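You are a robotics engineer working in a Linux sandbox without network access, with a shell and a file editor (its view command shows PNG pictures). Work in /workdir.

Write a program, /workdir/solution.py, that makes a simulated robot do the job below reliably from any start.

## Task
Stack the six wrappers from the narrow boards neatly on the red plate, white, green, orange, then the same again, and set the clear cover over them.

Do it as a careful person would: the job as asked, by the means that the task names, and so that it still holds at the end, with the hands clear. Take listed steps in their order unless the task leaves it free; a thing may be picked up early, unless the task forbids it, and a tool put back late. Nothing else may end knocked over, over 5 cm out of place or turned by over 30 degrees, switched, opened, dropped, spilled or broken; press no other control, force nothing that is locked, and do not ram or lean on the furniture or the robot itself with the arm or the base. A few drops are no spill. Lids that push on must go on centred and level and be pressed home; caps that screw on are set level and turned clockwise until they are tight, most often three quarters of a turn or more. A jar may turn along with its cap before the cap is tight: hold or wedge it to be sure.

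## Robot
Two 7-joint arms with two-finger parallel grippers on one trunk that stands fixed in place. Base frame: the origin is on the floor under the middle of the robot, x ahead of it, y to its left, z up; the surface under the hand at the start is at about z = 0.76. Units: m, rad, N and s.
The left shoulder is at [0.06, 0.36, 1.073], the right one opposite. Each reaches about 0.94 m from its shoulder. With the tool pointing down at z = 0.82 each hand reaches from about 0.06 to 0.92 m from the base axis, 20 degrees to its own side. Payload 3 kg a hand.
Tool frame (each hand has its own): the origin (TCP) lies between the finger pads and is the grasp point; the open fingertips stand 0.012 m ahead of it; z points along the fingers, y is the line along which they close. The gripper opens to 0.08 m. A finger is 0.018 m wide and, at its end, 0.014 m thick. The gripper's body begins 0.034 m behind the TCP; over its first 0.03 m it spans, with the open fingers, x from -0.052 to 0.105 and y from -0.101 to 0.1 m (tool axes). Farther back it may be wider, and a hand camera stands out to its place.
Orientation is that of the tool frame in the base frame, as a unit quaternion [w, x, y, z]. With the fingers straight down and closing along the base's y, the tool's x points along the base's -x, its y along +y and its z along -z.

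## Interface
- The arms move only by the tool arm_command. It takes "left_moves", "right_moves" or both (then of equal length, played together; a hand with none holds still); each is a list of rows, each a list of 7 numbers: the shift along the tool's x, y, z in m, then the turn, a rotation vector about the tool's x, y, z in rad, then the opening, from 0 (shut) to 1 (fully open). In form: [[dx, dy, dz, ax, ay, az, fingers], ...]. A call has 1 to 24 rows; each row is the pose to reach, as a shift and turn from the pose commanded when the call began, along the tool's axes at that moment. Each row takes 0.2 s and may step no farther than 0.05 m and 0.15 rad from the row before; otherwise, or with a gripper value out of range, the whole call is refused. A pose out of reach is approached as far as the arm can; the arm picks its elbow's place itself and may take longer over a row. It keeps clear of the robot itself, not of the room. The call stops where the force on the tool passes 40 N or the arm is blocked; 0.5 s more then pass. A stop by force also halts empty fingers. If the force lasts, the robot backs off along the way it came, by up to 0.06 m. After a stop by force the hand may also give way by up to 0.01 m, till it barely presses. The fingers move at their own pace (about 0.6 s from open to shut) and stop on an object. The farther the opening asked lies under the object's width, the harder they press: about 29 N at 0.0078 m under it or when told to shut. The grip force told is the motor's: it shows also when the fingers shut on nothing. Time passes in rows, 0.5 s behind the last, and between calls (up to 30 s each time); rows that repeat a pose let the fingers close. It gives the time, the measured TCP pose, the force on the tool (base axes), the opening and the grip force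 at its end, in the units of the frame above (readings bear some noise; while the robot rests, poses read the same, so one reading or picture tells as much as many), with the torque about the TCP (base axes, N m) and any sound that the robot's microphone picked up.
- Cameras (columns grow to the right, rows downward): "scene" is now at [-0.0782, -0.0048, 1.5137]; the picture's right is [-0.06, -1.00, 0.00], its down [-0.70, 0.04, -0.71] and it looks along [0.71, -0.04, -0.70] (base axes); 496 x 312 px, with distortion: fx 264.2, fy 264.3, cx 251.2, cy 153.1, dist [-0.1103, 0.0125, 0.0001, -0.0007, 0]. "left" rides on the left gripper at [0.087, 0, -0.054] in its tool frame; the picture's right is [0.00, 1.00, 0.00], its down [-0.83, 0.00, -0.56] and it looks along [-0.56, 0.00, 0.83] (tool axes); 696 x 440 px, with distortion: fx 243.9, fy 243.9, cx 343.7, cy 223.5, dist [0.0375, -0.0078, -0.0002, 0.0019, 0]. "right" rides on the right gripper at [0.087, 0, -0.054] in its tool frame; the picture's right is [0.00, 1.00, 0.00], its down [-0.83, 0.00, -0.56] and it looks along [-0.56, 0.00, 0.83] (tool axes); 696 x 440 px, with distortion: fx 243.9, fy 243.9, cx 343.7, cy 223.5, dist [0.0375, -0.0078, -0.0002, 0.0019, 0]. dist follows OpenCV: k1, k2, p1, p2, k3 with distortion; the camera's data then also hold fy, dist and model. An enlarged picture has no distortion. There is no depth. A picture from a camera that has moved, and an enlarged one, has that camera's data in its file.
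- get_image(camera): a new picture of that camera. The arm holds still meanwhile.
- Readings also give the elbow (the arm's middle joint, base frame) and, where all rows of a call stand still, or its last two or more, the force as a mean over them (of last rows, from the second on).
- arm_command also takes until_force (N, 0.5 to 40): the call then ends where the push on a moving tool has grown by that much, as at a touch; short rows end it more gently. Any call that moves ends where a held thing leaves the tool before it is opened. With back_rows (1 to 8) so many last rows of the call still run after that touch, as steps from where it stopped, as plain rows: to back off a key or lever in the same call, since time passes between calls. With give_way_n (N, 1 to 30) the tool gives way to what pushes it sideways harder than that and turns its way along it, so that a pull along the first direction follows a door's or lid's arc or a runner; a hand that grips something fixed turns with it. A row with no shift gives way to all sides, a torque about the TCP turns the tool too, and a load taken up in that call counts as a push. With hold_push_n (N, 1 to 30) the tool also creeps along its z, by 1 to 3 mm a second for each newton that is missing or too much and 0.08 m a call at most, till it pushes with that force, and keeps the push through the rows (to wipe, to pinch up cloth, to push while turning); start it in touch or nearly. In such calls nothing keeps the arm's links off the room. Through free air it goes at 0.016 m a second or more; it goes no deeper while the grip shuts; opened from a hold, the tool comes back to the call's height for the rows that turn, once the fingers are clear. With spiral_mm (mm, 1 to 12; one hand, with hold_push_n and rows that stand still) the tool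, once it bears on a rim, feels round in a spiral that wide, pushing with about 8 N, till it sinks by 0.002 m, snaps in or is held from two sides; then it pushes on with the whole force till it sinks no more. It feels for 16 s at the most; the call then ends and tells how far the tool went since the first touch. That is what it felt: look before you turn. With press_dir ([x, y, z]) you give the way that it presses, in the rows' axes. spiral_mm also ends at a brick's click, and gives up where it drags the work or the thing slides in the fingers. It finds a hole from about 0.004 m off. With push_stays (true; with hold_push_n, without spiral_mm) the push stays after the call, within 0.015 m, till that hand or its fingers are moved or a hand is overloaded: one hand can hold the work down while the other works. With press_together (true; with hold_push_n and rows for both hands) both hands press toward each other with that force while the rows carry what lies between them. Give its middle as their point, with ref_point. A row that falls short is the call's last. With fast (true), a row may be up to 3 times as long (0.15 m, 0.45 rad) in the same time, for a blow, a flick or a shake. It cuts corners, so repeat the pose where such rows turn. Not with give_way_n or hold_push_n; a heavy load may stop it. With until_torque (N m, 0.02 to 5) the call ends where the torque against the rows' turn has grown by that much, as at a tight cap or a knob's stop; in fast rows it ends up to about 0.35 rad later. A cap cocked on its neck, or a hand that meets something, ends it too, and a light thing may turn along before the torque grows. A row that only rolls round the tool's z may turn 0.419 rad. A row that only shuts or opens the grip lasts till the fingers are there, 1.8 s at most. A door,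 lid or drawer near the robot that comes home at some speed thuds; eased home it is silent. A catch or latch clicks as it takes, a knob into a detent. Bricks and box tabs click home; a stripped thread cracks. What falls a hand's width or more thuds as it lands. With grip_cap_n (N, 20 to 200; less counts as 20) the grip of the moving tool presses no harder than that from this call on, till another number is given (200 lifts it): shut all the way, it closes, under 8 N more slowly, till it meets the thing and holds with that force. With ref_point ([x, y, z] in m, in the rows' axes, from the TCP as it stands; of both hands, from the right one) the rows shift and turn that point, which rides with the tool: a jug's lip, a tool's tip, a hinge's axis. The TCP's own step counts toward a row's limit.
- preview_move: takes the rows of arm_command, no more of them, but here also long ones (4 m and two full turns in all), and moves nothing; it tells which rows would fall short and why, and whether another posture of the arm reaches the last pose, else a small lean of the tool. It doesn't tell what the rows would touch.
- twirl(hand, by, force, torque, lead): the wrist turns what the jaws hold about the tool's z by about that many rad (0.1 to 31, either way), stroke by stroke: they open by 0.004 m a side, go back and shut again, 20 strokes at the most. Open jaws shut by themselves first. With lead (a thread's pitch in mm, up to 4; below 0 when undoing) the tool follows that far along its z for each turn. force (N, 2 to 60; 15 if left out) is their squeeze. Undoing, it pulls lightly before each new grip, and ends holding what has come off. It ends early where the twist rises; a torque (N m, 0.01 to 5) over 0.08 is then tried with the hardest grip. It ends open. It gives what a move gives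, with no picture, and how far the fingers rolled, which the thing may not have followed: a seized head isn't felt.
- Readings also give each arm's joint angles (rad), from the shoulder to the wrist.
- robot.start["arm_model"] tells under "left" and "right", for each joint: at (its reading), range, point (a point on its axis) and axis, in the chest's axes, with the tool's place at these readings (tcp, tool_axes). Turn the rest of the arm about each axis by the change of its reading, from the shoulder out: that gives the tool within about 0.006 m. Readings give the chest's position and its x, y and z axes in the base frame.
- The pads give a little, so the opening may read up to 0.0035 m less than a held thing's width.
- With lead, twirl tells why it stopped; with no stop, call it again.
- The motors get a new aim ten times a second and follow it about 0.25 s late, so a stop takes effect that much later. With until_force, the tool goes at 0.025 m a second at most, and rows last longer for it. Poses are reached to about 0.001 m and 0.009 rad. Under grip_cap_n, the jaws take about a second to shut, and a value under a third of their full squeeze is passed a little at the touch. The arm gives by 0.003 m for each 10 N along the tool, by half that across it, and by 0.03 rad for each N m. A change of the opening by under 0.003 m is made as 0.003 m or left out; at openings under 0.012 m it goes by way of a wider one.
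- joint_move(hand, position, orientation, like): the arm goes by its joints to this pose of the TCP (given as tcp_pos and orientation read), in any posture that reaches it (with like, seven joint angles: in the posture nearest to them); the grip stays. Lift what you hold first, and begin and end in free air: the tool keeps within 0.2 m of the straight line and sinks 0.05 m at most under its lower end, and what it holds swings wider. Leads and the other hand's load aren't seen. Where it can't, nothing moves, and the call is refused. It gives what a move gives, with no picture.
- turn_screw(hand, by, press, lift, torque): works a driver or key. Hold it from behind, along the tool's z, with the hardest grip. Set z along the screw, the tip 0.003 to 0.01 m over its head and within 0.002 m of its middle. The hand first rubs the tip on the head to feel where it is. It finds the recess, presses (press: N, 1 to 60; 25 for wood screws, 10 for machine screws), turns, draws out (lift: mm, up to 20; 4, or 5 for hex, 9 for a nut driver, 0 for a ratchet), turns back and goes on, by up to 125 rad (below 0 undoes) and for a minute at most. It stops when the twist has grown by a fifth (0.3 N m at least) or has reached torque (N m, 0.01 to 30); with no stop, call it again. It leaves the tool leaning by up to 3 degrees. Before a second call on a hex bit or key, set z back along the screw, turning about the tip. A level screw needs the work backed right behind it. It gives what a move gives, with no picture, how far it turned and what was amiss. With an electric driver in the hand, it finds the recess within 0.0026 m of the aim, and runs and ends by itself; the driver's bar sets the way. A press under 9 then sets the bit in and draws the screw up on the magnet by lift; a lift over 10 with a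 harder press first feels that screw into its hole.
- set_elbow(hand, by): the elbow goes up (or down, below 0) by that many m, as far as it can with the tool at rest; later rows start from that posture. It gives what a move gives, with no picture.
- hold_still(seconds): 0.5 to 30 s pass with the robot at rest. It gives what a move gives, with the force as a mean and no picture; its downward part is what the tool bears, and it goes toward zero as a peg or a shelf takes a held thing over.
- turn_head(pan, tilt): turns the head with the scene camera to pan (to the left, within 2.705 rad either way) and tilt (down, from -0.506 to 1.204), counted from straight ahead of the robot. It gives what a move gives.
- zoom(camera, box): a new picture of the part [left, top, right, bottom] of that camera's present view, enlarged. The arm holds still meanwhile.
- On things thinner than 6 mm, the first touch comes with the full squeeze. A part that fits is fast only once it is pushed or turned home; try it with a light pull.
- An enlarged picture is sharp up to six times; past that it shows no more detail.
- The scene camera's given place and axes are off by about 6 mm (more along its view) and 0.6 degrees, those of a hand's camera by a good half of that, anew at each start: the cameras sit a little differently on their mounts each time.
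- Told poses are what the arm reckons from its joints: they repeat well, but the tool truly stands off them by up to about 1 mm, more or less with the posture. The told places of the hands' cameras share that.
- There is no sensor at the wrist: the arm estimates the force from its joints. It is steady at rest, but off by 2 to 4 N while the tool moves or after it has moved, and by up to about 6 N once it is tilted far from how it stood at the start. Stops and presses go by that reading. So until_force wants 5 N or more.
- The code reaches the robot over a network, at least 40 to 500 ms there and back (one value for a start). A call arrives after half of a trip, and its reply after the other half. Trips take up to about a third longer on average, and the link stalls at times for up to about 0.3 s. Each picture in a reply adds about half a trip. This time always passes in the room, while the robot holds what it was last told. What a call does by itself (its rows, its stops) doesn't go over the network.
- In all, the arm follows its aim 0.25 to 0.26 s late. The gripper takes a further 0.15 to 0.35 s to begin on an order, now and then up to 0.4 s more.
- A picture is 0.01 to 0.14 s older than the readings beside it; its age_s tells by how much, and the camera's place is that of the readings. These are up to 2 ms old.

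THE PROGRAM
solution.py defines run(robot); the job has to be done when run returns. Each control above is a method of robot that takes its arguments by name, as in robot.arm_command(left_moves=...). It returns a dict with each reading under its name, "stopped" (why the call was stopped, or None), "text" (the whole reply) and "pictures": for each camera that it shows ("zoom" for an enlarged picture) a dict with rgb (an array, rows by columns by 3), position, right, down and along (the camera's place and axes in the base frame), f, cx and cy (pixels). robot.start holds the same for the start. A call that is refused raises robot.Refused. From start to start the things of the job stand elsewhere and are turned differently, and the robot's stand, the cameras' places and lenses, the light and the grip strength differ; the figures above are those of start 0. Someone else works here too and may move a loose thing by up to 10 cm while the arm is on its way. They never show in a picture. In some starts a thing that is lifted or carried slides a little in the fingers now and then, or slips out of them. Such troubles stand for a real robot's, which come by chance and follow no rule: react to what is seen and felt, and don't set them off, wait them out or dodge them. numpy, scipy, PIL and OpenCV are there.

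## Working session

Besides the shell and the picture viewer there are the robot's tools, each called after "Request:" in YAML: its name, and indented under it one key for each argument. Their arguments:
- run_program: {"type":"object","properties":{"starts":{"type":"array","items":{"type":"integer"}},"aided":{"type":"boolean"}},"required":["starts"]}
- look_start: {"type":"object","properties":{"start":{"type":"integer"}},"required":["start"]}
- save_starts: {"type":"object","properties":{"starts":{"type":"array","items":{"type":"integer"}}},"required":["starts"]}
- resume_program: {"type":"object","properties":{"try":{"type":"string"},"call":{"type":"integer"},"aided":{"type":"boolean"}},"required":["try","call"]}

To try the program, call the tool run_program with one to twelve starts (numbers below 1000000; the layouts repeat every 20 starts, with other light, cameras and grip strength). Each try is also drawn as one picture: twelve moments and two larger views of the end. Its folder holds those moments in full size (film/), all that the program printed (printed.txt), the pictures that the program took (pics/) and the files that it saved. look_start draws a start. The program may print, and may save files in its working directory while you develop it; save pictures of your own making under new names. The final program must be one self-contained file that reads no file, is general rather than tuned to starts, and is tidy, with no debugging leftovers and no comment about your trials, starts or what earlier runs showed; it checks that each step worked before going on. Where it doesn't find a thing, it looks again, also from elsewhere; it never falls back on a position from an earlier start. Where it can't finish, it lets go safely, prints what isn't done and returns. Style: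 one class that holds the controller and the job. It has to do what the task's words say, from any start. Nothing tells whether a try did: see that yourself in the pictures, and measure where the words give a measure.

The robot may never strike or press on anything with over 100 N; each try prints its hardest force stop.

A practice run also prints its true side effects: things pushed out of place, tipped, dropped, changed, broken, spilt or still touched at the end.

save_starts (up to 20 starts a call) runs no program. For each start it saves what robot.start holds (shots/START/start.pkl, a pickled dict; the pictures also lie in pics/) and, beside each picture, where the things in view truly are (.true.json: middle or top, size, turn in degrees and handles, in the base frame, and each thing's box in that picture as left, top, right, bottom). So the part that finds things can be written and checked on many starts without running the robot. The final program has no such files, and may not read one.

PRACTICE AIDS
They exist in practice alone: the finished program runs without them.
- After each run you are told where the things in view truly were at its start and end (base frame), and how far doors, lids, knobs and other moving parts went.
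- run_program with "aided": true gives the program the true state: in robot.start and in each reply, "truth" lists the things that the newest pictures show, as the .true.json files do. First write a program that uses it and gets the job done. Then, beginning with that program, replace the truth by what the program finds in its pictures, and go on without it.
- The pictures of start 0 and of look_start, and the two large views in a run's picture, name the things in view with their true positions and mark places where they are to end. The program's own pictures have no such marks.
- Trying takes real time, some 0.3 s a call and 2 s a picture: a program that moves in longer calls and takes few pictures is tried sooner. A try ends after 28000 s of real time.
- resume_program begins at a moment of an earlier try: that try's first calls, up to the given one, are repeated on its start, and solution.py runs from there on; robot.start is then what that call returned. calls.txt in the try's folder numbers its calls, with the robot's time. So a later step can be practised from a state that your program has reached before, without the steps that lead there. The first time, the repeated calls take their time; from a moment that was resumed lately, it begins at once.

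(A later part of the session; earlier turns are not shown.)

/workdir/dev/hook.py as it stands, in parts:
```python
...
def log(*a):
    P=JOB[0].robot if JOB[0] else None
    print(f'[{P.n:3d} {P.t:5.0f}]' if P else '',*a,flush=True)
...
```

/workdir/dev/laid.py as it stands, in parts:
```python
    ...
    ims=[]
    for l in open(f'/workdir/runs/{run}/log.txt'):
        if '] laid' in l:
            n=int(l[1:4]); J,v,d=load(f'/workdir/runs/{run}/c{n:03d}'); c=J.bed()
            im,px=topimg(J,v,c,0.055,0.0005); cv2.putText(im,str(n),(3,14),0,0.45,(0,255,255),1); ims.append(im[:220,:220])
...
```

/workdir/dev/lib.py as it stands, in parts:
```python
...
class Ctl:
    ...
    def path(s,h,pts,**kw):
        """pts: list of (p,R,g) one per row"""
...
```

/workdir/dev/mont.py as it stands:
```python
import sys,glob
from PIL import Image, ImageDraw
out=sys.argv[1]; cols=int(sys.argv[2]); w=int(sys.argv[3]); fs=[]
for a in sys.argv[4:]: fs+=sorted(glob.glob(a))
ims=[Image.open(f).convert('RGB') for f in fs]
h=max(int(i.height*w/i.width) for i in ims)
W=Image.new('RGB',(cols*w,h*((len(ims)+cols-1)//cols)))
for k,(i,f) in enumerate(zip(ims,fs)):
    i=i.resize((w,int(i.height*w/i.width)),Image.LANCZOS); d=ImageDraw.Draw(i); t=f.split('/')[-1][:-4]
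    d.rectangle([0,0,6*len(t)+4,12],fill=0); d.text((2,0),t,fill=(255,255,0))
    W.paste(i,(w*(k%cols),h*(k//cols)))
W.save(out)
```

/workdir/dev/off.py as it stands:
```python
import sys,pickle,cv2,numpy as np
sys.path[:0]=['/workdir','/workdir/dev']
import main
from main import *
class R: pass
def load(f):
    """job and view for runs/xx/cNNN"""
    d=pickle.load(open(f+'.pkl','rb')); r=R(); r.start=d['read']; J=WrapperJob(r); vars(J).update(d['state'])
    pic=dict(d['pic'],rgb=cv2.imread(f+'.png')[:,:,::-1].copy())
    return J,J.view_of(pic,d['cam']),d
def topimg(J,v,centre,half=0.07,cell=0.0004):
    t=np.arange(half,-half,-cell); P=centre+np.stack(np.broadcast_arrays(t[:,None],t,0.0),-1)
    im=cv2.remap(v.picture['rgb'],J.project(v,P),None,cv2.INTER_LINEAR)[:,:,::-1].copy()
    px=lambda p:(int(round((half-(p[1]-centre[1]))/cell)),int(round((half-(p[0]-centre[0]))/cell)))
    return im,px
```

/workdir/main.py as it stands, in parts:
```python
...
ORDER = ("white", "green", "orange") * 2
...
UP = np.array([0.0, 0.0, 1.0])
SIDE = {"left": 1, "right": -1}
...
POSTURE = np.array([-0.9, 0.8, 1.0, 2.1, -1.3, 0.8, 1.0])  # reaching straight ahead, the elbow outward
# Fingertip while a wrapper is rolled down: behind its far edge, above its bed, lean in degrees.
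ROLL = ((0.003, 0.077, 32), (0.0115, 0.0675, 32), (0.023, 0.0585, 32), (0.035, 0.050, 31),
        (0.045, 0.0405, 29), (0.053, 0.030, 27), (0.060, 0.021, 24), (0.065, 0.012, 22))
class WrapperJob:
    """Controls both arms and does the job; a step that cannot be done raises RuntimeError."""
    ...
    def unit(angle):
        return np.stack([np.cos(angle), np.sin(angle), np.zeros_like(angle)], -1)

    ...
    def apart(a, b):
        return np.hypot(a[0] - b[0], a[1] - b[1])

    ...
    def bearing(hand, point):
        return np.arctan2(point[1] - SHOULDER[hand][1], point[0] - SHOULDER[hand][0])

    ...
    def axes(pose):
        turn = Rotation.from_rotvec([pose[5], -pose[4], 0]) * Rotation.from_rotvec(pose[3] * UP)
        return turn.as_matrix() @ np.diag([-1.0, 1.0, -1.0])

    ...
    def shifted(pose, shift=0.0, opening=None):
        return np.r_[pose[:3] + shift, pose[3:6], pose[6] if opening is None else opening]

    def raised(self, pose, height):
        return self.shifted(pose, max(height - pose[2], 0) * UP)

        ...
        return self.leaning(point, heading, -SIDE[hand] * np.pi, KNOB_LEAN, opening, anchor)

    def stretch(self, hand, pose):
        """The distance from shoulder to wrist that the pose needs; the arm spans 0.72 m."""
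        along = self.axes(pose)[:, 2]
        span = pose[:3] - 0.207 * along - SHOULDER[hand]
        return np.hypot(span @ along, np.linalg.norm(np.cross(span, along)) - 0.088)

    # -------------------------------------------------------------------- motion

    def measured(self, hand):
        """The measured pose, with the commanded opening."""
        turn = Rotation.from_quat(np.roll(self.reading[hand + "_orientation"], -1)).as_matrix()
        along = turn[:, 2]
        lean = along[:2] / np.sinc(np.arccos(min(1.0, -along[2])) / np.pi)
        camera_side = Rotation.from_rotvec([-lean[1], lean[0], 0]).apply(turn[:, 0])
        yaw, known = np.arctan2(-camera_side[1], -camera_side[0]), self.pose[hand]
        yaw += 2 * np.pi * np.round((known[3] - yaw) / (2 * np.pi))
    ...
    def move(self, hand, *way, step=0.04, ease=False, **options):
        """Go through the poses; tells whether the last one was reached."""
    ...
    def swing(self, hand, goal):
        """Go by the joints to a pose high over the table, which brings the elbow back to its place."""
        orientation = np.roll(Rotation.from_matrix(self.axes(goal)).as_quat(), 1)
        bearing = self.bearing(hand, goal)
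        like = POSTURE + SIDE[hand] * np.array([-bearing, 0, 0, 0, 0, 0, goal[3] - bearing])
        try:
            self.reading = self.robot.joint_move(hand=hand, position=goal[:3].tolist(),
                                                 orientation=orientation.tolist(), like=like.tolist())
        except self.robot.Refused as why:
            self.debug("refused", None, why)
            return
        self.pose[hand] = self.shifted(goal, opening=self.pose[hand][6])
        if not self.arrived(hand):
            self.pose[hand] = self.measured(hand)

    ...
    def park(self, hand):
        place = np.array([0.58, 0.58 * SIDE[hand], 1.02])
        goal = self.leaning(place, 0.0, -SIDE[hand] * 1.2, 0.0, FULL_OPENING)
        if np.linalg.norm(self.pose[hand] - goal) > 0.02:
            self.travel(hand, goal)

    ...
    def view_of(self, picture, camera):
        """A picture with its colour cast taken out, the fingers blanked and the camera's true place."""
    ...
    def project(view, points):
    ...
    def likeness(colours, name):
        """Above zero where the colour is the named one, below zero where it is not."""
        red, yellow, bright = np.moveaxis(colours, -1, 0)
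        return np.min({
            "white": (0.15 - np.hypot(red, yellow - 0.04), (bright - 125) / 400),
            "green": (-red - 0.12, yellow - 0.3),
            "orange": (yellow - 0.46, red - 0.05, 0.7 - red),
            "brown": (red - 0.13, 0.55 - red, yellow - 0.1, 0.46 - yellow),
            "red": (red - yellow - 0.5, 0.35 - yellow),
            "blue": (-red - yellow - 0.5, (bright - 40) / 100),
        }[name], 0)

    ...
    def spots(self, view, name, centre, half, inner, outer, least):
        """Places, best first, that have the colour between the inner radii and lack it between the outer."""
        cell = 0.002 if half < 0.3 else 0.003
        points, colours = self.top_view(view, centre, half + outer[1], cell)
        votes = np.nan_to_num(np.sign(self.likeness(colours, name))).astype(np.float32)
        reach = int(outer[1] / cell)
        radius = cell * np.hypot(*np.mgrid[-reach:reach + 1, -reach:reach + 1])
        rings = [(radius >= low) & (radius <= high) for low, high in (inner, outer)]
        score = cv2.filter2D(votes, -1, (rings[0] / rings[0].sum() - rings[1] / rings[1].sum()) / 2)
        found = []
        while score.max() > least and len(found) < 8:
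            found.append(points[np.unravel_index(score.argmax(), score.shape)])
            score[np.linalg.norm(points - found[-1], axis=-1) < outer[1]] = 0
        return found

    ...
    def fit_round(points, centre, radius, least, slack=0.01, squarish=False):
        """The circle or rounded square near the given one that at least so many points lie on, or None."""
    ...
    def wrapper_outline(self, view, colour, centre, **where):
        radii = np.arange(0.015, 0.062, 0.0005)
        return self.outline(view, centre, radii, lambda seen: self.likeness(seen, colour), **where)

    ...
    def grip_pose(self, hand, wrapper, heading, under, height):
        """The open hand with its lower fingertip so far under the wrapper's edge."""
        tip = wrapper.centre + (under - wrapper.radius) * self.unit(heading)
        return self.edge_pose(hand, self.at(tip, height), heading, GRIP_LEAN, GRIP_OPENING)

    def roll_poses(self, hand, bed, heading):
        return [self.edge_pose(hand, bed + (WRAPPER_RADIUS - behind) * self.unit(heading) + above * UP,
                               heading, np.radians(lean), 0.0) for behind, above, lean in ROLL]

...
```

View /tmp/m.png

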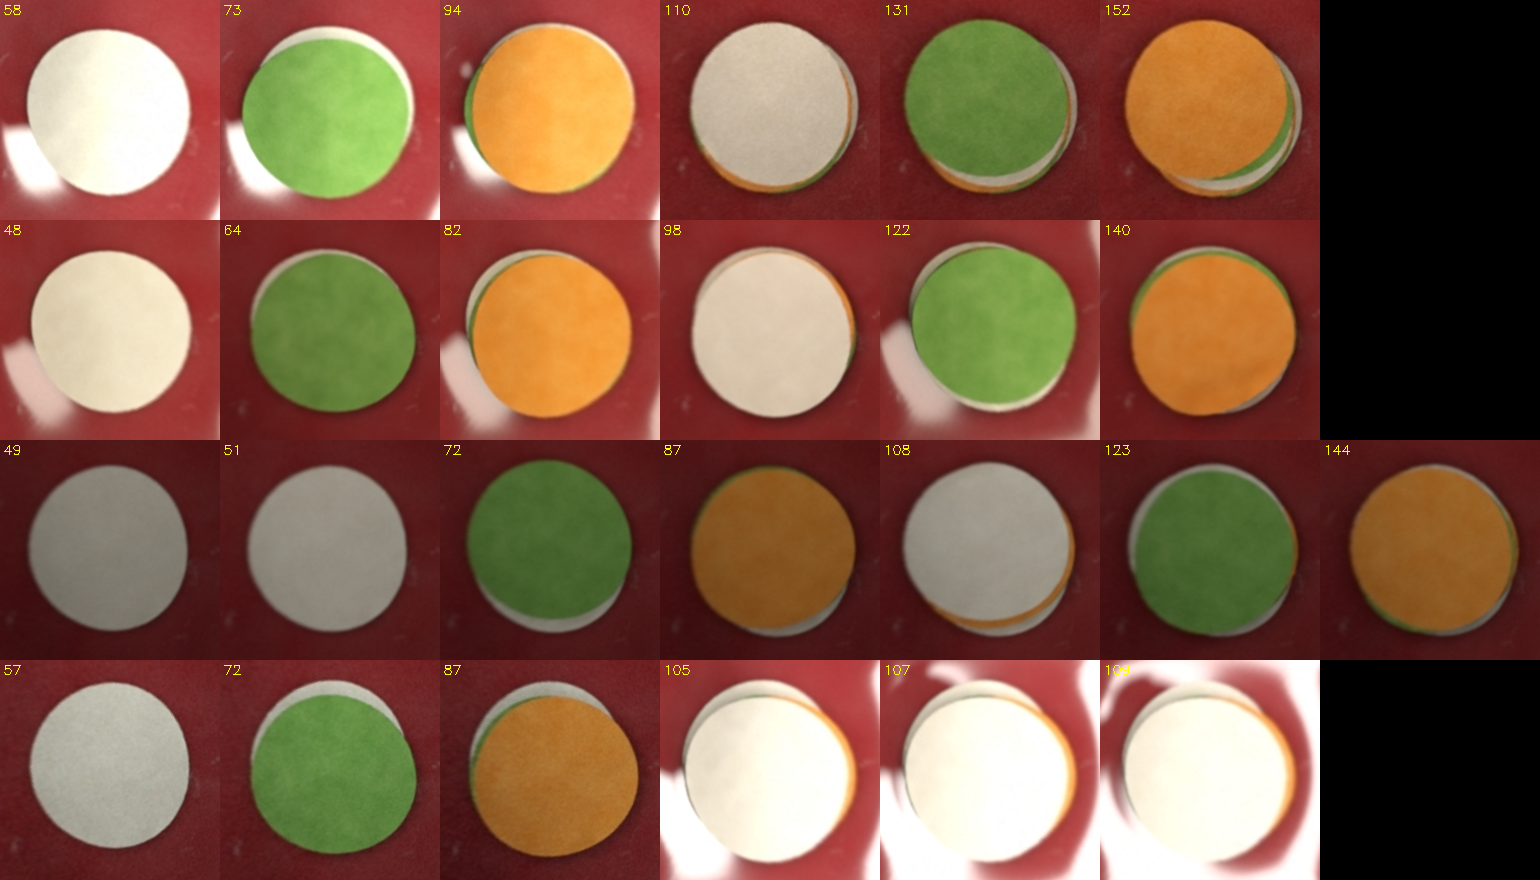

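```bash
cd /workdir && cat > dev/exp_sweep.py <<'EOF'
import sys,pickle; sys.path[:0]=['/workdir','/workdir/dev']
import main, cv2, numpy as np
from main import *
exec(open('/workdir/dev/exp_cfg.py').read())
def run(robot):
    sys.stdout=open('log.txt','w')
    J=WrapperJob(robot); d=pickle.load(open(STATE,'rb')); vars(J).update(d['state']); hand=d['cam']
    bed=J.bed(); heading=J.bearing(hand,bed); e=J.unit(heading); col=ORDER[J.stacked]
    def tr(r):
        return sorted([t for t in r['truth'] if 'wrapper' in t['name'] and J.apart(t['centre'],bed)<0.1],key=lambda t:t['centre'][2])
    for k,(name,aim) in enumerate(SEQ):
        main.ROLL=PATHS[name]; way=J.roll_poses(hand,bed+aim*0.001*e,heading)
        J.move(hand,way[0],way[0],step=0.015); r=robot.get_image(camera=hand); t=tr(r)[-1]
        q=J.measured(hand); tip=q[:3]+J.axes(q)[:,2]*0.012; oc=np.array(t['own_corners'])-tip; low=oc[np.argsort(oc[:,2])[:2]].mean(0)
        J.move(hand,*way[1:],step=0.008)
        r=robot.get_image(camera=hand); v=J.view_of(r['pictures'][hand],hand); top=bed+0.0007*UP
        pts,_=J.wrapper_outline(v,col,top,angles=heading+np.radians(np.arange(-70,71,2))); f=J.fit_round(pts,top,0.04,25,slack=1e-5)
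        cv2.imwrite(f'z{k:02d}_{name}_{aim}.png',cv2.resize(r['pictures'][hand]['rgb'][160:310,220:420,::-1].copy(),None,fx=2,fy=2))
        print(name,aim,'low %.1f %.1f'%(1000*low@e,-1000*low[2]),'held','none' if f is None else '%.1f (%d)'%(1000*(f.centre-bed)@e,f.support),'true',' '.join('%s%.1f'%(t['name'][0],1000*(np.array(t['centre'])-bed)@e) for t in tr(r)),flush=True)
        J.move(hand,*way[::-1][1:],J.shifted(way[0],0.02*UP),step=0.008)
EOF
cat > dev/exp_cfg.py <<'EOF'
STATE='/workdir/runs/012_start1/c125.pkl'
PATHS={'A':((0.003, 0.077, 32), (0.0115, 0.0675, 32), (0.023, 0.0585, 32), (0.035, 0.050, 31),(0.045, 0.0405, 29),(0.053, 0.030, 27), (0.060, 0.021, 24), (0.065, 0.012, 22)),
'T':((-0.010,0.078,32),(0.002,0.072,32),(0.014,0.066,32),(0.026,0.059,32),(0.037,0.051,31),(0.046,0.041,29),(0.053,0.030,27),(0.060,0.021,24),(0.065,0.012,22))}
SEQ=[('A',a) for a in (0,0,-4,-2,0,1,2,3,4,6,0)]+[('T',a) for a in (0,-2,2,4,6,8,0)]
EOF
cp dev/exp_sweep.py solution.py
```

```text
(no output)
```

Request:
resume_program:
  try: "012_start1"
  call: 124
  aided: true

```text
start 1: the program ran to its end; ended at 459 s after 90 calls; force stops 0; side effects: ws orange1 is still touched; picture: runs/016_start1/film.png
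truly, at the start (base frame, m): white wrapper middle [0.506, 0.101, 0.78], its own corners [[0.531, 0.071, 0.781], [0.536, 0.127, 0.781], [0.48, 0.132, 0.78], [0.474, 0.075, 0.78]], 100% lying open; white wrapper middle [0.587, -0.582, 0.78], its own corners [[0.609, -0.616, 0.781], [0.621, -0.561, 0.781], [0.566, -0.548, 0.78], [0.554, -0.603, 0.78]], 100% lying open; green wrapper middle [0.496, -0.003, 0.78], its own corners [[0.522, -0.034, 0.781], [0.526, 0.022, 0.781], [0.47, 0.028, 0.78], [0.466, -0.029, 0.78]], 100% lying open; green wrapper middle [0.611, -0.479, 0.78], its own corners [[0.632, -0.512, 0.781], [0.645, -0.458, 0.781], [0.59, -0.446, 0.78], [0.576, -0.501, 0.78]], 100% lying open; orange wrapper middle [0.515, 0.206, 0.78], its own corners [[0.541, 0.175, 0.781], [0.546, 0.232, 0.781], [0.49, 0.236, 0.78], [0.484, 0.18, 0.78]], 100% lying open; orange wrapper middle [0.634, -0.377, 0.78], its own corners [[0.656, -0.411, 0.781], [0.667, -0.356, 0.781], [0.613, -0.342, 0.78], [0.601, -0.398, 0.78]], 100% lying open; clear cover middle [0.771, 0.093, 0.788], turned 35.0 degrees; red plate middle [0.509, -0.195, 0.77], turned -97.0 degrees; narrow board middle [0.519, 0.1, 0.77], turned -95.0 degrees; dumpling middle [0.806, -0.183, 0.772]; dumpling middle [0.822, -0.251, 0.774]; dumpling middle [0.842, -0.173, 0.772]; dumpling middle [0.856, -0.243, 0.774]; dumpling middle [0.829, -0.322, 0.774]; narrow board middle [0.623, -0.482, 0.77], turned -103.0 degrees; dumpling middle [0.878, -0.177, 0.773]
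truly, at the end (base frame, m): white wrapper middle [0.514, -0.193, 0.769], its own corners [[0.512, -0.233, 0.769], [0.554, -0.195, 0.769], [0.516, -0.154, 0.769], [0.473, -0.191, 0.769]], 100% lying open; white wrapper middle [0.516, -0.191, 0.773], its own corners [[0.552, -0.21, 0.773], [0.535, -0.156, 0.773], [0.481, -0.173, 0.773], [0.498, -0.226, 0.773]], 100% lying open; green wrapper middle [0.516, -0.192, 0.775], its own corners [[0.51, -0.232, 0.774], [0.554, -0.198, 0.775], [0.522, -0.151, 0.774], [0.477, -0.187, 0.775]], 100% lying open; green wrapper middle [0.519, -0.191, 0.77], its own corners [[0.554, -0.209, 0.77], [0.538, -0.155, 0.77], [0.485, -0.173, 0.77], [0.5, -0.228, 0.77]], 100% lying open; orange wrapper middle [0.516, -0.192, 0.772], its own corners [[0.511, -0.232, 0.772], [0.556, -0.197, 0.771], [0.52, -0.153, 0.771], [0.475, -0.188, 0.771]], 100% lying open; orange wrapper middle [0.567, -0.174, 0.845], its own corners [[0.58, -0.2, 0.818], [0.56, -0.149, 0.817], [0.553, -0.147, 0.872], [0.573, -0.201, 0.873]], 27% lying open; clear cover middle [0.771, 0.093, 0.788], turned 35.0 degrees; red plate middle [0.509, -0.195, 0.77], turned -97.0 degrees; dumpling middle [0.806, -0.183, 0.772]; dumpling middle [0.822, -0.251, 0.774]; narrow board middle [0.519, 0.1, 0.77], turned -95.0 degrees; dumpling middle [0.842, -0.173, 0.772]; dumpling middle [0.856, -0.243, 0.774]; dumpling middle [0.829, -0.322, 0.774]; narrow board middle [0.623, -0.482, 0.77], turned -103.0 degrees; dumpling middle [0.878, -0.177, 0.773]
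```

```bash
cd /workdir && cat runs/016_start1/log.txt; python dev/mont.py /tmp/m.png 6 250 'runs/016_start1/z*.png'
```

```text
A 0 low 5.6 55.8 held -3.1 (66) true w-2.2 g3.2 o0.1 w0.4 g0.1 o-2.2
A 0 low 7.9 55.6 held -2.8 (66) true w-2.2 g3.2 o0.1 w0.4 g0.1 o-1.2
A -4 low 7.4 56.0 held -8.1 (51) true w-2.2 g3.2 o0.1 w0.4 g0.1 o-6.6
A -2 low 7.5 55.9 held -5.4 (44) true w-2.2 g3.2 o0.1 w0.4 g0.1 o-4.4
A 0 low 7.9 55.9 held -2.5 (52) true w-2.2 g3.2 o0.1 w0.4 g0.1 o-1.2
A 1 low 7.2 55.9 held -2.4 (45) true w-2.2 g3.2 o0.1 w0.4 g0.1 o-1.2
A 2 low 8.4 55.7 held -0.5 (48) true w-2.2 g3.2 o0.1 w0.4 g0.1 o1.0
A 3 low 8.3 56.1 held 0.6 (45) true w-2.2 g3.2 o0.1 w0.4 g0.1 o1.0
A 4 low 7.3 55.8 held 1.4 (42) true w-2.2 g3.2 o0.1 w0.4 g0.1 o2.9
A 6 low 6.9 55.6 held 3.9 (44) true w-2.2 g3.2 o0.1 w0.4 g0.1 o5.1
A 0 low 8.4 55.2 held -1.8 (49) true w-2.2 g3.2 o0.1 w0.4 g0.1 o-1.2
T 0 low 8.2 55.1 held -2.4 (47) true w-2.2 g3.2 o0.1 w0.4 g0.1 o-2.2
T -2 low 8.4 55.8 held -5.8 (43) true w-2.2 g3.2 o0.1 w0.4 g0.1 o-5.7
T 2 low 9.5 55.0 held -1.8 (48) true w-2.2 g3.2 o0.1 w0.4 g0.1 o-0.3
T 4 low 7.0 55.4 held 0.7 (42) true w-2.2 g3.2 o0.1 w0.4 g0.1 o1.0
T 6 low 7.6 55.3 held 2.0 (39) true w-2.2 g3.2 o0.1 w0.4 g0.1 o2.9
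T 8 low 8.0 55.1 held 5.3 (46) true w-2.2 g3.2 o0.1 w0.4 g0.1 o5.1
T 0 low 9.8 55.4 held -2.0 (50) true w-2.2 g3.2 o0.1 w0.4 g0.1 o-2.2
```

View /tmp/m.png

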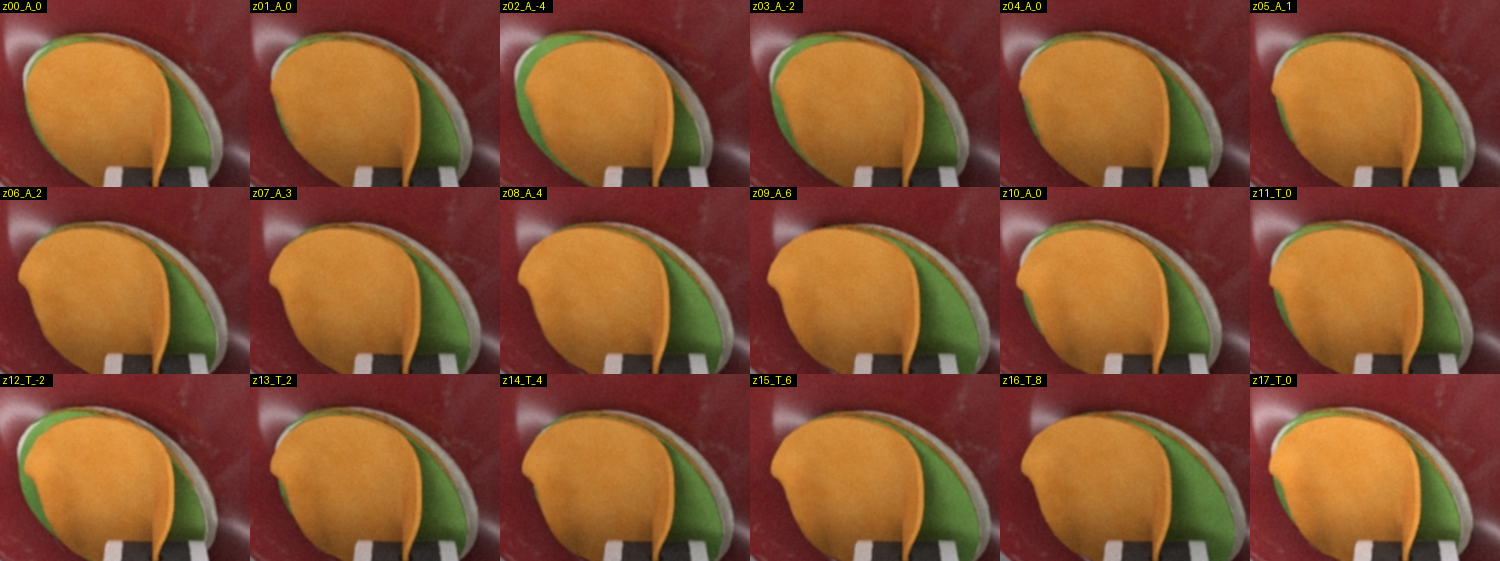

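```bash
cd /workdir && python - <<'EOF'
import sys,re; sys.path[:0]=['/workdir/dev']
from off import *
ims=[]
for run in ('015_start5','015_start7','015_start8'):
    L=[l for l in open(f'runs/{run}/log.txt') if '] held' in l or '] bed' in l]
    for i,l in enumerate(L):
        if '] held al' in l and float(l.split('al ')[1].split()[0])<-6.5:
            for j in (i,i+2):
                n=int(L[j][1:4]); im=cv2.imread(f'runs/{run}/c{n:03d}.png'); J,v,d=load(f'runs/{run}/c{n:03d}')
                u=J.project(v,J.bed()[None])[0].astype(int); im=cv2.resize(im[u[1]-80:u[1]+60,u[0]-95:u[0]+95],None,fx=2,fy=2); cv2.putText(im,run[-1]+' '+L[j][11:36],(3,14),0,0.5,(0,255,255),1); ims.append(im)
                J2,v2,d2=load(f'runs/{run}/c{int(L[j-1][1:4]):03d}'); h=d['cam']; q=J2.measured(h); tip=q[:3]+J.axes(q)[:,2]*0.012; e=J.unit(np.arctan2(q[5],q[4]))
                t=max([t for t in d2['truth'] if 'wrapper' in t['name']],key=lambda t:t['centre'][2]); oc=np.array(t['own_corners'])-tip; low=oc[np.argsort(oc[:,2])[:2]].mean(0)
                print(run,L[j][11:60].strip(),'low %.1f %.1f'%(1000*low@e,-1000*low[2]),'true',' '.join('%s%.1f'%(t['name'][0],1000*(np.array(t['centre'])-J.bed())@e) for t in sorted(d['truth'],key=lambda t:t['centre'][2]) if 'wrapper' in t['name'] and J.apart(t['centre'],J.bed())<0.05))
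cv2.imwrite('/tmp/m.png',np.vstack([np.hstack(ims[0::2]),np.hstack(ims[1::2])]))
EOF
```

```text
015_start5 held al -7.5 sd -0.1 sup 62 aim [0. 0. 0.] low 7.0 57.7 true w-1.2 g-3.9 o-2.4 w0.4 g-4.6
015_start5 held al 2.8 sd -0.0 sup 55 aim [4.9 2.  0. ] low 6.8 57.4 true w-1.0 g-3.6 o-2.1 w0.7 g6.1
015_start5 held al -7.3 sd -2.3 sup 66 aim [0. 0. 0.] low 5.5 57.3 true w-2.8 g-5.4 o-3.9 w-1.1 g3.3 o-4.3
015_start5 held al 4.1 sd -0.6 sup 64 aim [4.2 3.3 0. ] low 9.8 57.1 true w-3.7 g-6.4 o-4.8 w-2.1 g2.4 o6.3
015_start7 held al -7.1 sd -2.0 sup 64 aim [0. 0. 0.] low 5.8 56.6 true w5.0 g5.1 o4.4 w3.0 g-2.7
015_start7 held al 1.2 sd -0.0 sup 59 aim [ 4.4 -2.6  0. ] low 6.2 56.5 true w4.1 g4.1 o3.4 w2.0 g5.5
015_start8 held al -8.0 sd -1.4 sup 57 aim [0. 0. 0.] low 5.6 56.0 true w-2.7 g1.1 o-0.1 w-4.2
015_start8 held al 0.8 sd -2.6 sup 47 aim [5.1 2.6 0. ] low 8.5 55.7 true w-3.1 g0.7 o-0.5 w5.1
```

View /tmp/m.png

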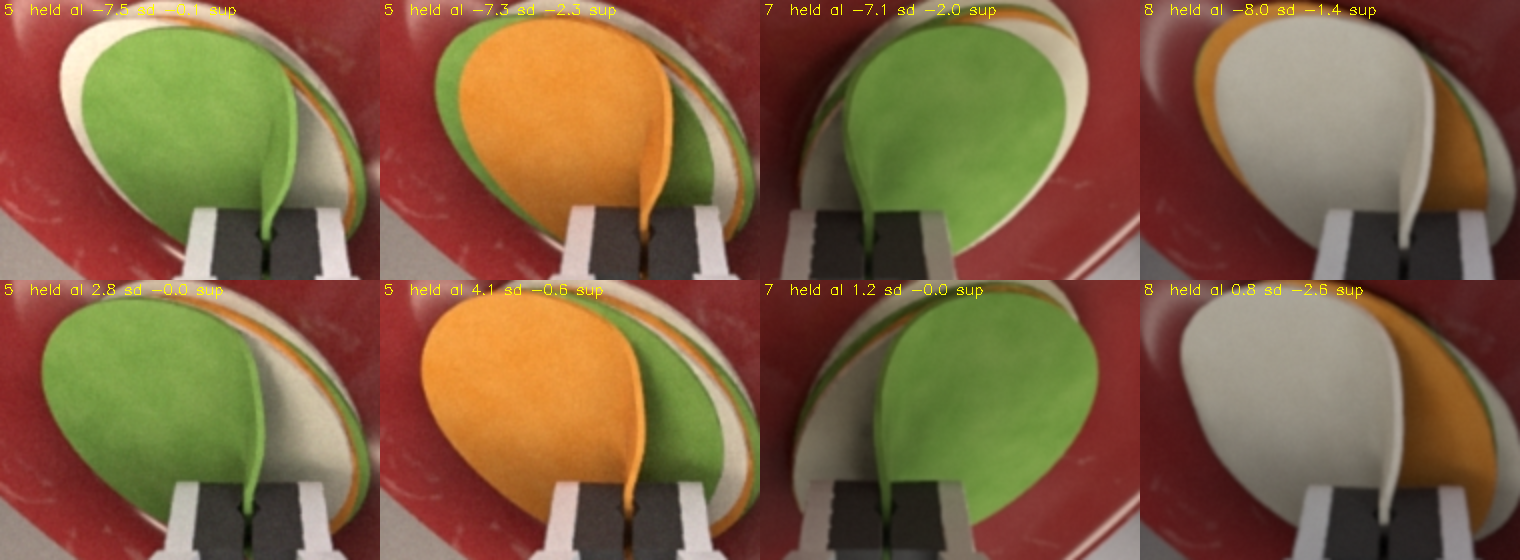

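```bash
cd /workdir && python - <<'EOF'
s=open('main.py').read()
old=s[s.index('ROLL = (('):s.index('\n\n\nclass')]
s=s.replace(old,'''ROLL = ((0.0005, 0.077, 32), (0.008, 0.069, 32), (0.0205, 0.060, 32), (0.0335, 0.051, 31),
        (0.045, 0.041, 29), (0.054, 0.030, 27), (0.061, 0.021, 24), (0.066, 0.012, 22))''')
s=s.replace('''        bearing = self.bearing(hand, goal)
        like = POSTURE + SIDE[hand] * np.array([-bearing, 0, 0, 0, 0, 0, goal[3] - bearing])
        try:
            self.reading = self.robot.joint_move(hand=hand, position=goal[:3].tolist(),
                                                 orientation=orientation.tolist(), like=like.tolist())''','''        try:
            self.reading = self.robot.joint_move(
                hand=hand, position=goal[:3].tolist(), orientation=orientation.tolist(),
                like=self.posture(hand, goal).tolist())''')
s=s.replace('''    # -------------------------------------------------------------------- motion
''','''    def posture(self, hand, pose):
        """Joint angles that reach the pose with the elbow outward and the wrist well bent."""
        start = self.robot.start
        arm = {name: np.array(value) for name, value in start["arm_model"][hand].items()}
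        bearing = self.bearing(hand, pose)
        liked = POSTURE + SIDE[hand] * np.array([-bearing, 0, 0, 0, 0, 0, pose[3] - bearing])

        def misfit(angles):
            place, axes = arm["tcp"], arm["tool_axes"].T
            turns = Rotation.from_rotvec((angles - arm["at"])[:, None] * arm["axis"]).as_matrix()
            for turn, point in zip(turns[::-1], arm["point"][::-1]):
                place, axes = point + turn @ (place - point), turn @ axes
            return np.r_[place + start["chest position"] - pose[:3],
                         0.2 * (axes - self.axes(pose)).ravel(), 0.003 * (angles - liked)]

        low, high = arm["range"].T
        return least_squares(misfit, np.clip(liked, low + 0.1, high - 0.1), bounds=(low, high)).x

    # -------------------------------------------------------------------- motion
''')
s=s.replace('''"white": (0.15 - np.hypot(red, yellow - 0.04), (bright - 125) / 400),''','''"white": (0.17 - np.hypot(red - 0.01, yellow - 0.04), (bright - 70) / 400),''')
s=s.replace("len(found) < 8","len(found) < 12")
open('main.py','w').write(s)
EOF
python - <<'EOF'
import pickle; s=pickle.load(open('/workdir/shots/0/start.pkl','rb')); print(list(s.keys()), s['arm_model'].keys())
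EOF
python dev/vis_test.py
cat > solution.py <<'EOF'
import sys,pickle; sys.path[:0]=['/workdir','/workdir/dev']
from main import *
np.set_printoptions(precision=2,suppress=True,linewidth=170)
def run(robot):
    sys.stdout=open('log.txt','w')
    robot.start['arm_model']=pickle.load(open('/workdir/shots/4/start.pkl','rb'))['arm_model']
    J=WrapperJob(robot); J.debug=lambda *a:print(a)
    j=lambda h:np.array(J.reading[h+'_joint angles'])
    for h,c,hd in (('right',(0.474,-0.516),-0.07),('right',(0.481,-0.411),-0.07),('right',(0.468,-0.621),0.3),('left',(0.43,0.3),0.3),('left',(0.43,0.3),-0.4)):
        w=SimpleNamespace(centre=np.array([*c,0.78]),radius=0.04); g=J.grip_pose(h,w,hd,-0.006,0.87)
        J.move(h,J.raised(J.pose[h],0.98)); print(h,c,hd,'want',J.posture(h,J.raised(g,0.98))); J.swing(h,J.raised(g,0.98)); print('  got',j(h))
        for z in (0,-0.03,-0.06): print('  ',J.move(h,J.shifted(g,z*UP)),j(h))
        J.park(h); sys.stdout.flush()
EOF
```

```text
['stopped', 'text', 'time', 'left_tcp_pos', 'left_orientation', 'left_contact_force', 'left_wrist_torque', 'left_finger_gap', 'left_finger_force', 'left_joint angles', 'left_elbow', 'right_tcp_pos', 'right_orientation', 'right_contact_force', 'right_wrist_torque', 'right_finger_gap', 'right_finger_force', 'right_joint angles', 'right_elbow', 'chest position', 'chest axes', 'head pan, tilt', 'pictures', 'arm_model'] dict_keys(['left', 'right'])
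0: s3PK r5P- l3PK | 1: s3PK r6P- l3-K | 2: s2PK r6PK l1PK | 3: s3PK r6PK l3P-
4: s3PK r0PK l3PK | 5: s1PK r6PK l3PK | 6: s3PK r6PK l3PK | 7: s3PK r6PK l3PK
8: s2PK r5P- l2PK | 9: s2PK r5PK l2P- | 10: s1PK r4PK l3PK | 11: s2PK r5PK l3PK
12: s3PK r6PK l4PK | 13: s1PK r6PK l3P- | 14: s3PK r4PK l3-K | 15: s3PK r5PK l3P-
16: s1PK r6PK l3P- | 17: s3PK r6PK l3PK | 18: s4PK r6PK l3P- | 19: s3PK r5PK l3PK
ws 49 mean [ 3.6  2.6 43.3 -0.6 21.6 50.6] sd [9.  5.6 0.8 1.  2.2 5.1] min [-14.4  -7.6  41.6  -4.3  17.4  39. ] max [23.5 15.  44.8  1.4 26.6 60. ]
ps 20 mean [4.6 2.5] sd [8.9 6. ] min [-12.5  -7.6] max [21.3 14.3]
ks 20 mean [0.5 1.5] sd [12.   6.8] min [-23.  -9.] max [23. 15.]
wh 161 mean [-0.7 -0.7 41.5 -0.2 18.3 54.9] sd [3.  4.4 1.3 0.8 2.4 8.5] min [ -9.  -13.   38.9  -2.9   7.3  31. ] max [ 9.9 14.3 44.8  2.  23.8 85. ]
ph 38 mean [-2.1  2.9] sd [5.  6.1] min [-16.5 -10.3] max [ 6.5 21.2]
kh 31 mean [-7.9 -4. ] sd [5.5 6.2] min [-20. -18.] max [5. 8.]
0.5059027830759685
```

Request:
resume_program:
  try: "015_start4"
  call: 6

```text
start 4: the program ran to its end; ended at 78 s after 40 calls; force stops 0; side effects: none; picture: runs/017_start4/film.png
truly, at the start (base frame, m): white wrapper middle [0.459, 0.099, 0.78], its own corners [[0.486, 0.071, 0.781], [0.488, 0.127, 0.781], [0.432, 0.128, 0.78], [0.429, 0.071, 0.78]], 100% lying open; white wrapper middle [0.468, -0.621, 0.78], its own corners [[0.495, -0.651, 0.781], [0.497, -0.595, 0.781], [0.441, -0.591, 0.78], [0.438, -0.647, 0.78]], 100% lying open; green wrapper middle [0.457, -0.005, 0.78], its own corners [[0.484, -0.035, 0.781], [0.484, 0.021, 0.781], [0.428, 0.024, 0.78], [0.428, -0.033, 0.78]], 100% lying open; green wrapper middle [0.474, -0.516, 0.78], its own corners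 [[0.5, -0.545, 0.781], [0.505, -0.489, 0.781], [0.449, -0.487, 0.78], [0.443, -0.543, 0.78]], 100% lying open; orange wrapper middle [0.461, 0.204, 0.78], its own corners [[0.489, 0.176, 0.781], [0.49, 0.232, 0.781], [0.434, 0.233, 0.78], [0.432, 0.176, 0.78]], 100% lying open; orange wrapper middle [0.481, -0.411, 0.78], its own corners [[0.508, -0.441, 0.781], [0.51, -0.385, 0.781], [0.454, -0.38, 0.78], [0.451, -0.437, 0.78]], 100% lying open; clear cover middle [0.673, 0.046, 0.788], turned -23.0 degrees; red plate middle [0.507, -0.192, 0.77], turned -91.0 degrees; narrow board middle [0.472, 0.099, 0.77], turned -91.0 degrees; dumpling middle [0.806, -0.183, 0.772]; dumpling middle [0.822, -0.251, 0.774]; dumpling middle [0.842, -0.173, 0.772]; dumpling middle [0.829, -0.322, 0.774]; dumpling middle [0.856, -0.243, 0.774]; dumpling middle [0.866, -0.313, 0.772]; dumpling middle [0.878, -0.177, 0.773]
truly, at the end (base frame, m): white wrapper middle [0.459, 0.099, 0.78], its own corners [[0.486, 0.071, 0.781], [0.488, 0.127, 0.781], [0.432, 0.128, 0.78], [0.429, 0.071, 0.78]], 100% lying open; white wrapper middle [0.468, -0.621, 0.78], its own corners [[0.495, -0.651, 0.781], [0.497, -0.595, 0.781], [0.441, -0.591, 0.78], [0.438, -0.647, 0.78]], 100% lying open; green wrapper middle [0.457, -0.005, 0.78], its own corners [[0.484, -0.035, 0.781], [0.484, 0.021, 0.781], [0.428, 0.024, 0.78], [0.428, -0.033, 0.78]], 100% lying open; green wrapper middle [0.474, -0.516, 0.78], its own corners [[0.5, -0.545, 0.781], [0.505, -0.489, 0.781], [0.449, -0.487, 0.78], [0.443, -0.543, 0.78]], 100% lying open; orange wrapper middle [0.461, 0.204, 0.78], its own corners [[0.489, 0.176, 0.781], [0.49, 0.232, 0.781], [0.434, 0.233, 0.78], [0.432, 0.176, 0.78]], 100% lying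 open; orange wrapper middle [0.481, -0.411, 0.78], its own corners [[0.508, -0.441, 0.781], [0.51, -0.385, 0.781], [0.454, -0.38, 0.78], [0.451, -0.437, 0.78]], 100% lying open; clear cover middle [0.673, 0.046, 0.788], turned -23.0 degrees; red plate middle [0.507, -0.192, 0.77], turned -91.0 degrees; narrow board middle [0.487, -0.517, 0.77], turned -94.0 degrees; filling paddle middle [0.809, -0.786, 0.851], turned 96.0 degrees; finished dumpling wrapper middle [0.826, -0.534, 0.761], its own corners [[0.855, -0.564, 0.761], [0.853, -0.507, 0.761], [0.795, -0.504, 0.761], [0.797, -0.563, 0.761]], 100% lying open; dumpling middle [0.841, -0.458, 0.774]; finished dumpling wrapper middle [0.867, -0.555, 0.761], its own corners [[0.894, -0.585, 0.761], [0.894, -0.522, 0.761], [0.836, -0.529, 0.762], [0.836, -0.583, 0.761]], 100% lying open; dumpling middle [0.829, -0.389, 0.773]; dumpling middle [0.877, -0.452, 0.775]; dumpling middle [0.865, -0.382, 0.774]
truly, parts that move: second roller swivel turns from 0 (shut) to 360 (open) degrees: 0 at the start, 0 to 0 on the way, 0 at the end
```

```bash
cd /workdir && cat runs/017_start4/log.txt
```

```text
right (0.474, -0.516) -0.07 want [-2.5   1.17  1.78  2.84 -1.56  0.75 -1.  ]
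('refused', None, Refused('it found no way there; nothing moved'))
  got [-1.72  0.62  1.49  2.04 -0.69  1.15 -1.13]
   True [-2.2   0.62  1.4   2.71 -2.02  0.2  -0.47]
   True [-2.11  0.74  1.28  2.69 -2.16  0.3  -0.42]
   True [-2.04  0.85  1.18  2.66 -2.28  0.37 -0.39]
right (0.481, -0.411) -0.07 want [-2.28  1.21  1.87  2.91 -1.66  0.89 -0.65]
('refused', None, Refused('it found no way there; nothing moved'))
  got [-1.73  0.8   1.56  2.02 -0.85  1.26 -1.03]
   True [-2.09  0.79  1.56  2.84 -2.07  0.52 -0.24]
   True [-1.97  0.83  1.41  2.81 -2.21  0.56 -0.16]
   True [-1.88  0.9   1.28  2.78 -2.34  0.61 -0.1 ]
right (0.468, -0.621) 0.3 want [-2.52  1.24  1.65  2.59 -1.15  0.8  -1.9 ]
  got [-2.52  1.23  1.66  2.59 -1.14  0.78 -1.9 ]
   True [-2.41  1.2   1.36  2.58 -1.36  0.6  -1.87]
   True [-2.37  1.22  1.27  2.55 -1.45  0.56 -1.84]
   True [-2.32  1.23  1.19  2.52 -1.53  0.52 -1.81]
left (0.43, 0.3) 0.3 want [-1.89  1.28  2.08  3.02 -1.61  1.31  0.01]
('refused', None, Refused('it found no way there; nothing moved'))
  got [-1.72  0.61  1.48  2.04 -0.68  1.15 -1.13]
   True [-2.4   0.31  2.47  2.95 -1.86  0.39  0.54]
   True [-2.25  0.16  2.35  2.89 -2.06  0.35  0.8 ]
   True [-2.15 -0.04  2.32  2.81 -2.29  0.29  1.16]
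left (0.43, 0.3) -0.4 want [-2.2   1.43  1.83  3.04 -1.57  0.97 -1.03]
  got [-0.41 -0.36  0.11  2.81 -2.09 -0.45 -0.03]
   True [ 1.15 -0.41 -1.44  2.81 -2.47  0.05  0.14]
   True [ 1.38 -0.5  -1.69  2.81 -2.56  0.16  0.15]
   True [ 1.53 -0.59 -1.88  2.79 -2.63  0.27  0.14]
```

```bash
cd /workdir && python - <<'EOF'
import re,glob,numpy as np
bad=0;n=0
for f in sorted(glob.glob('runs/015_*/log.txt')):
    for l in open(f):
        if 'swing' in l:
            p,q=[np.array(eval(x)) for x in re.findall(r'\[-?\d\.\d+,[^\]]*\]',l)[:2]]; h=l.split('swing ')[1][0]
            d=np.hypot(p[0]-0.06,p[1]-(0.36 if h=='l' else -0.36)); n+=1
            if q[5]<0.25 or q[1]<0.35 or q[2]<0.5: print(f[9:15],h,p,'d %.2f'%d,q)
            elif d<0.48: print('    ok',h,p,'d %.2f'%d,q) if n%4==0 else 0
print(n)
EOF
```

```text
start4 l [0.42 0.1  0.98] d 0.44 [ 0.6 -0.3  0.   2.7 -1.   0.4 -0.1]
start4 r [ 0.44 -0.52  0.98] d 0.41 [-0.6 -0.1 -0.1  2.5 -2.2 -0.4  0.1]
start4 r [ 0.44 -0.51  0.98] d 0.41 [-0.6 -0.1 -0.1  2.5 -2.3 -0.4  0.2]
start4 r [ 0.44 -0.51  0.98] d 0.41 [-0.6 -0.1 -0.1  2.6 -2.2 -0.4  0.1]
start4 r [ 0.44 -0.51  0.98] d 0.41 [-0.6 -0.1 -0.1  2.5 -2.3 -0.4  0.2]
start5 l [0.52 0.03 0.98] d 0.57 [-0.6  0.3  1.3  2.3 -1.2  0.5 -0. ]
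start5 r [ 0.58 -0.16  0.98] d 0.56 [-1.   0.3  1.2  2.3 -1.9  0.1 -1.6]
start6 r [0.62 0.19 0.98] d 0.78 [ 0.5  0.7  0.4  1.5 -0.9  0.7 -0.4]
start6 l [0.89 0.11 0.98] d 0.87 [ 0.1  0.9  0.3  1.3 -0.5  0.3 -2.9]
start6 r [ 0.63 -0.2   0.98] d 0.59 [-1.   0.5  1.2  2.3 -1.8  0.2 -1.8]
start8 r [0.65 0.16 0.98] d 0.79 [ 0.4  0.7  0.4  1.5 -0.8  0.5 -0.7]
start8 r [0.6  0.26 0.98] d 0.82 [ 0.7  0.8  0.3  1.3 -0.7  0.6 -0.7]
start9 r [ 0.54 -0.4   0.98] d 0.48 [-2.1  0.5  1.7  2.7 -0.9  0.2 -1.4]
101
```

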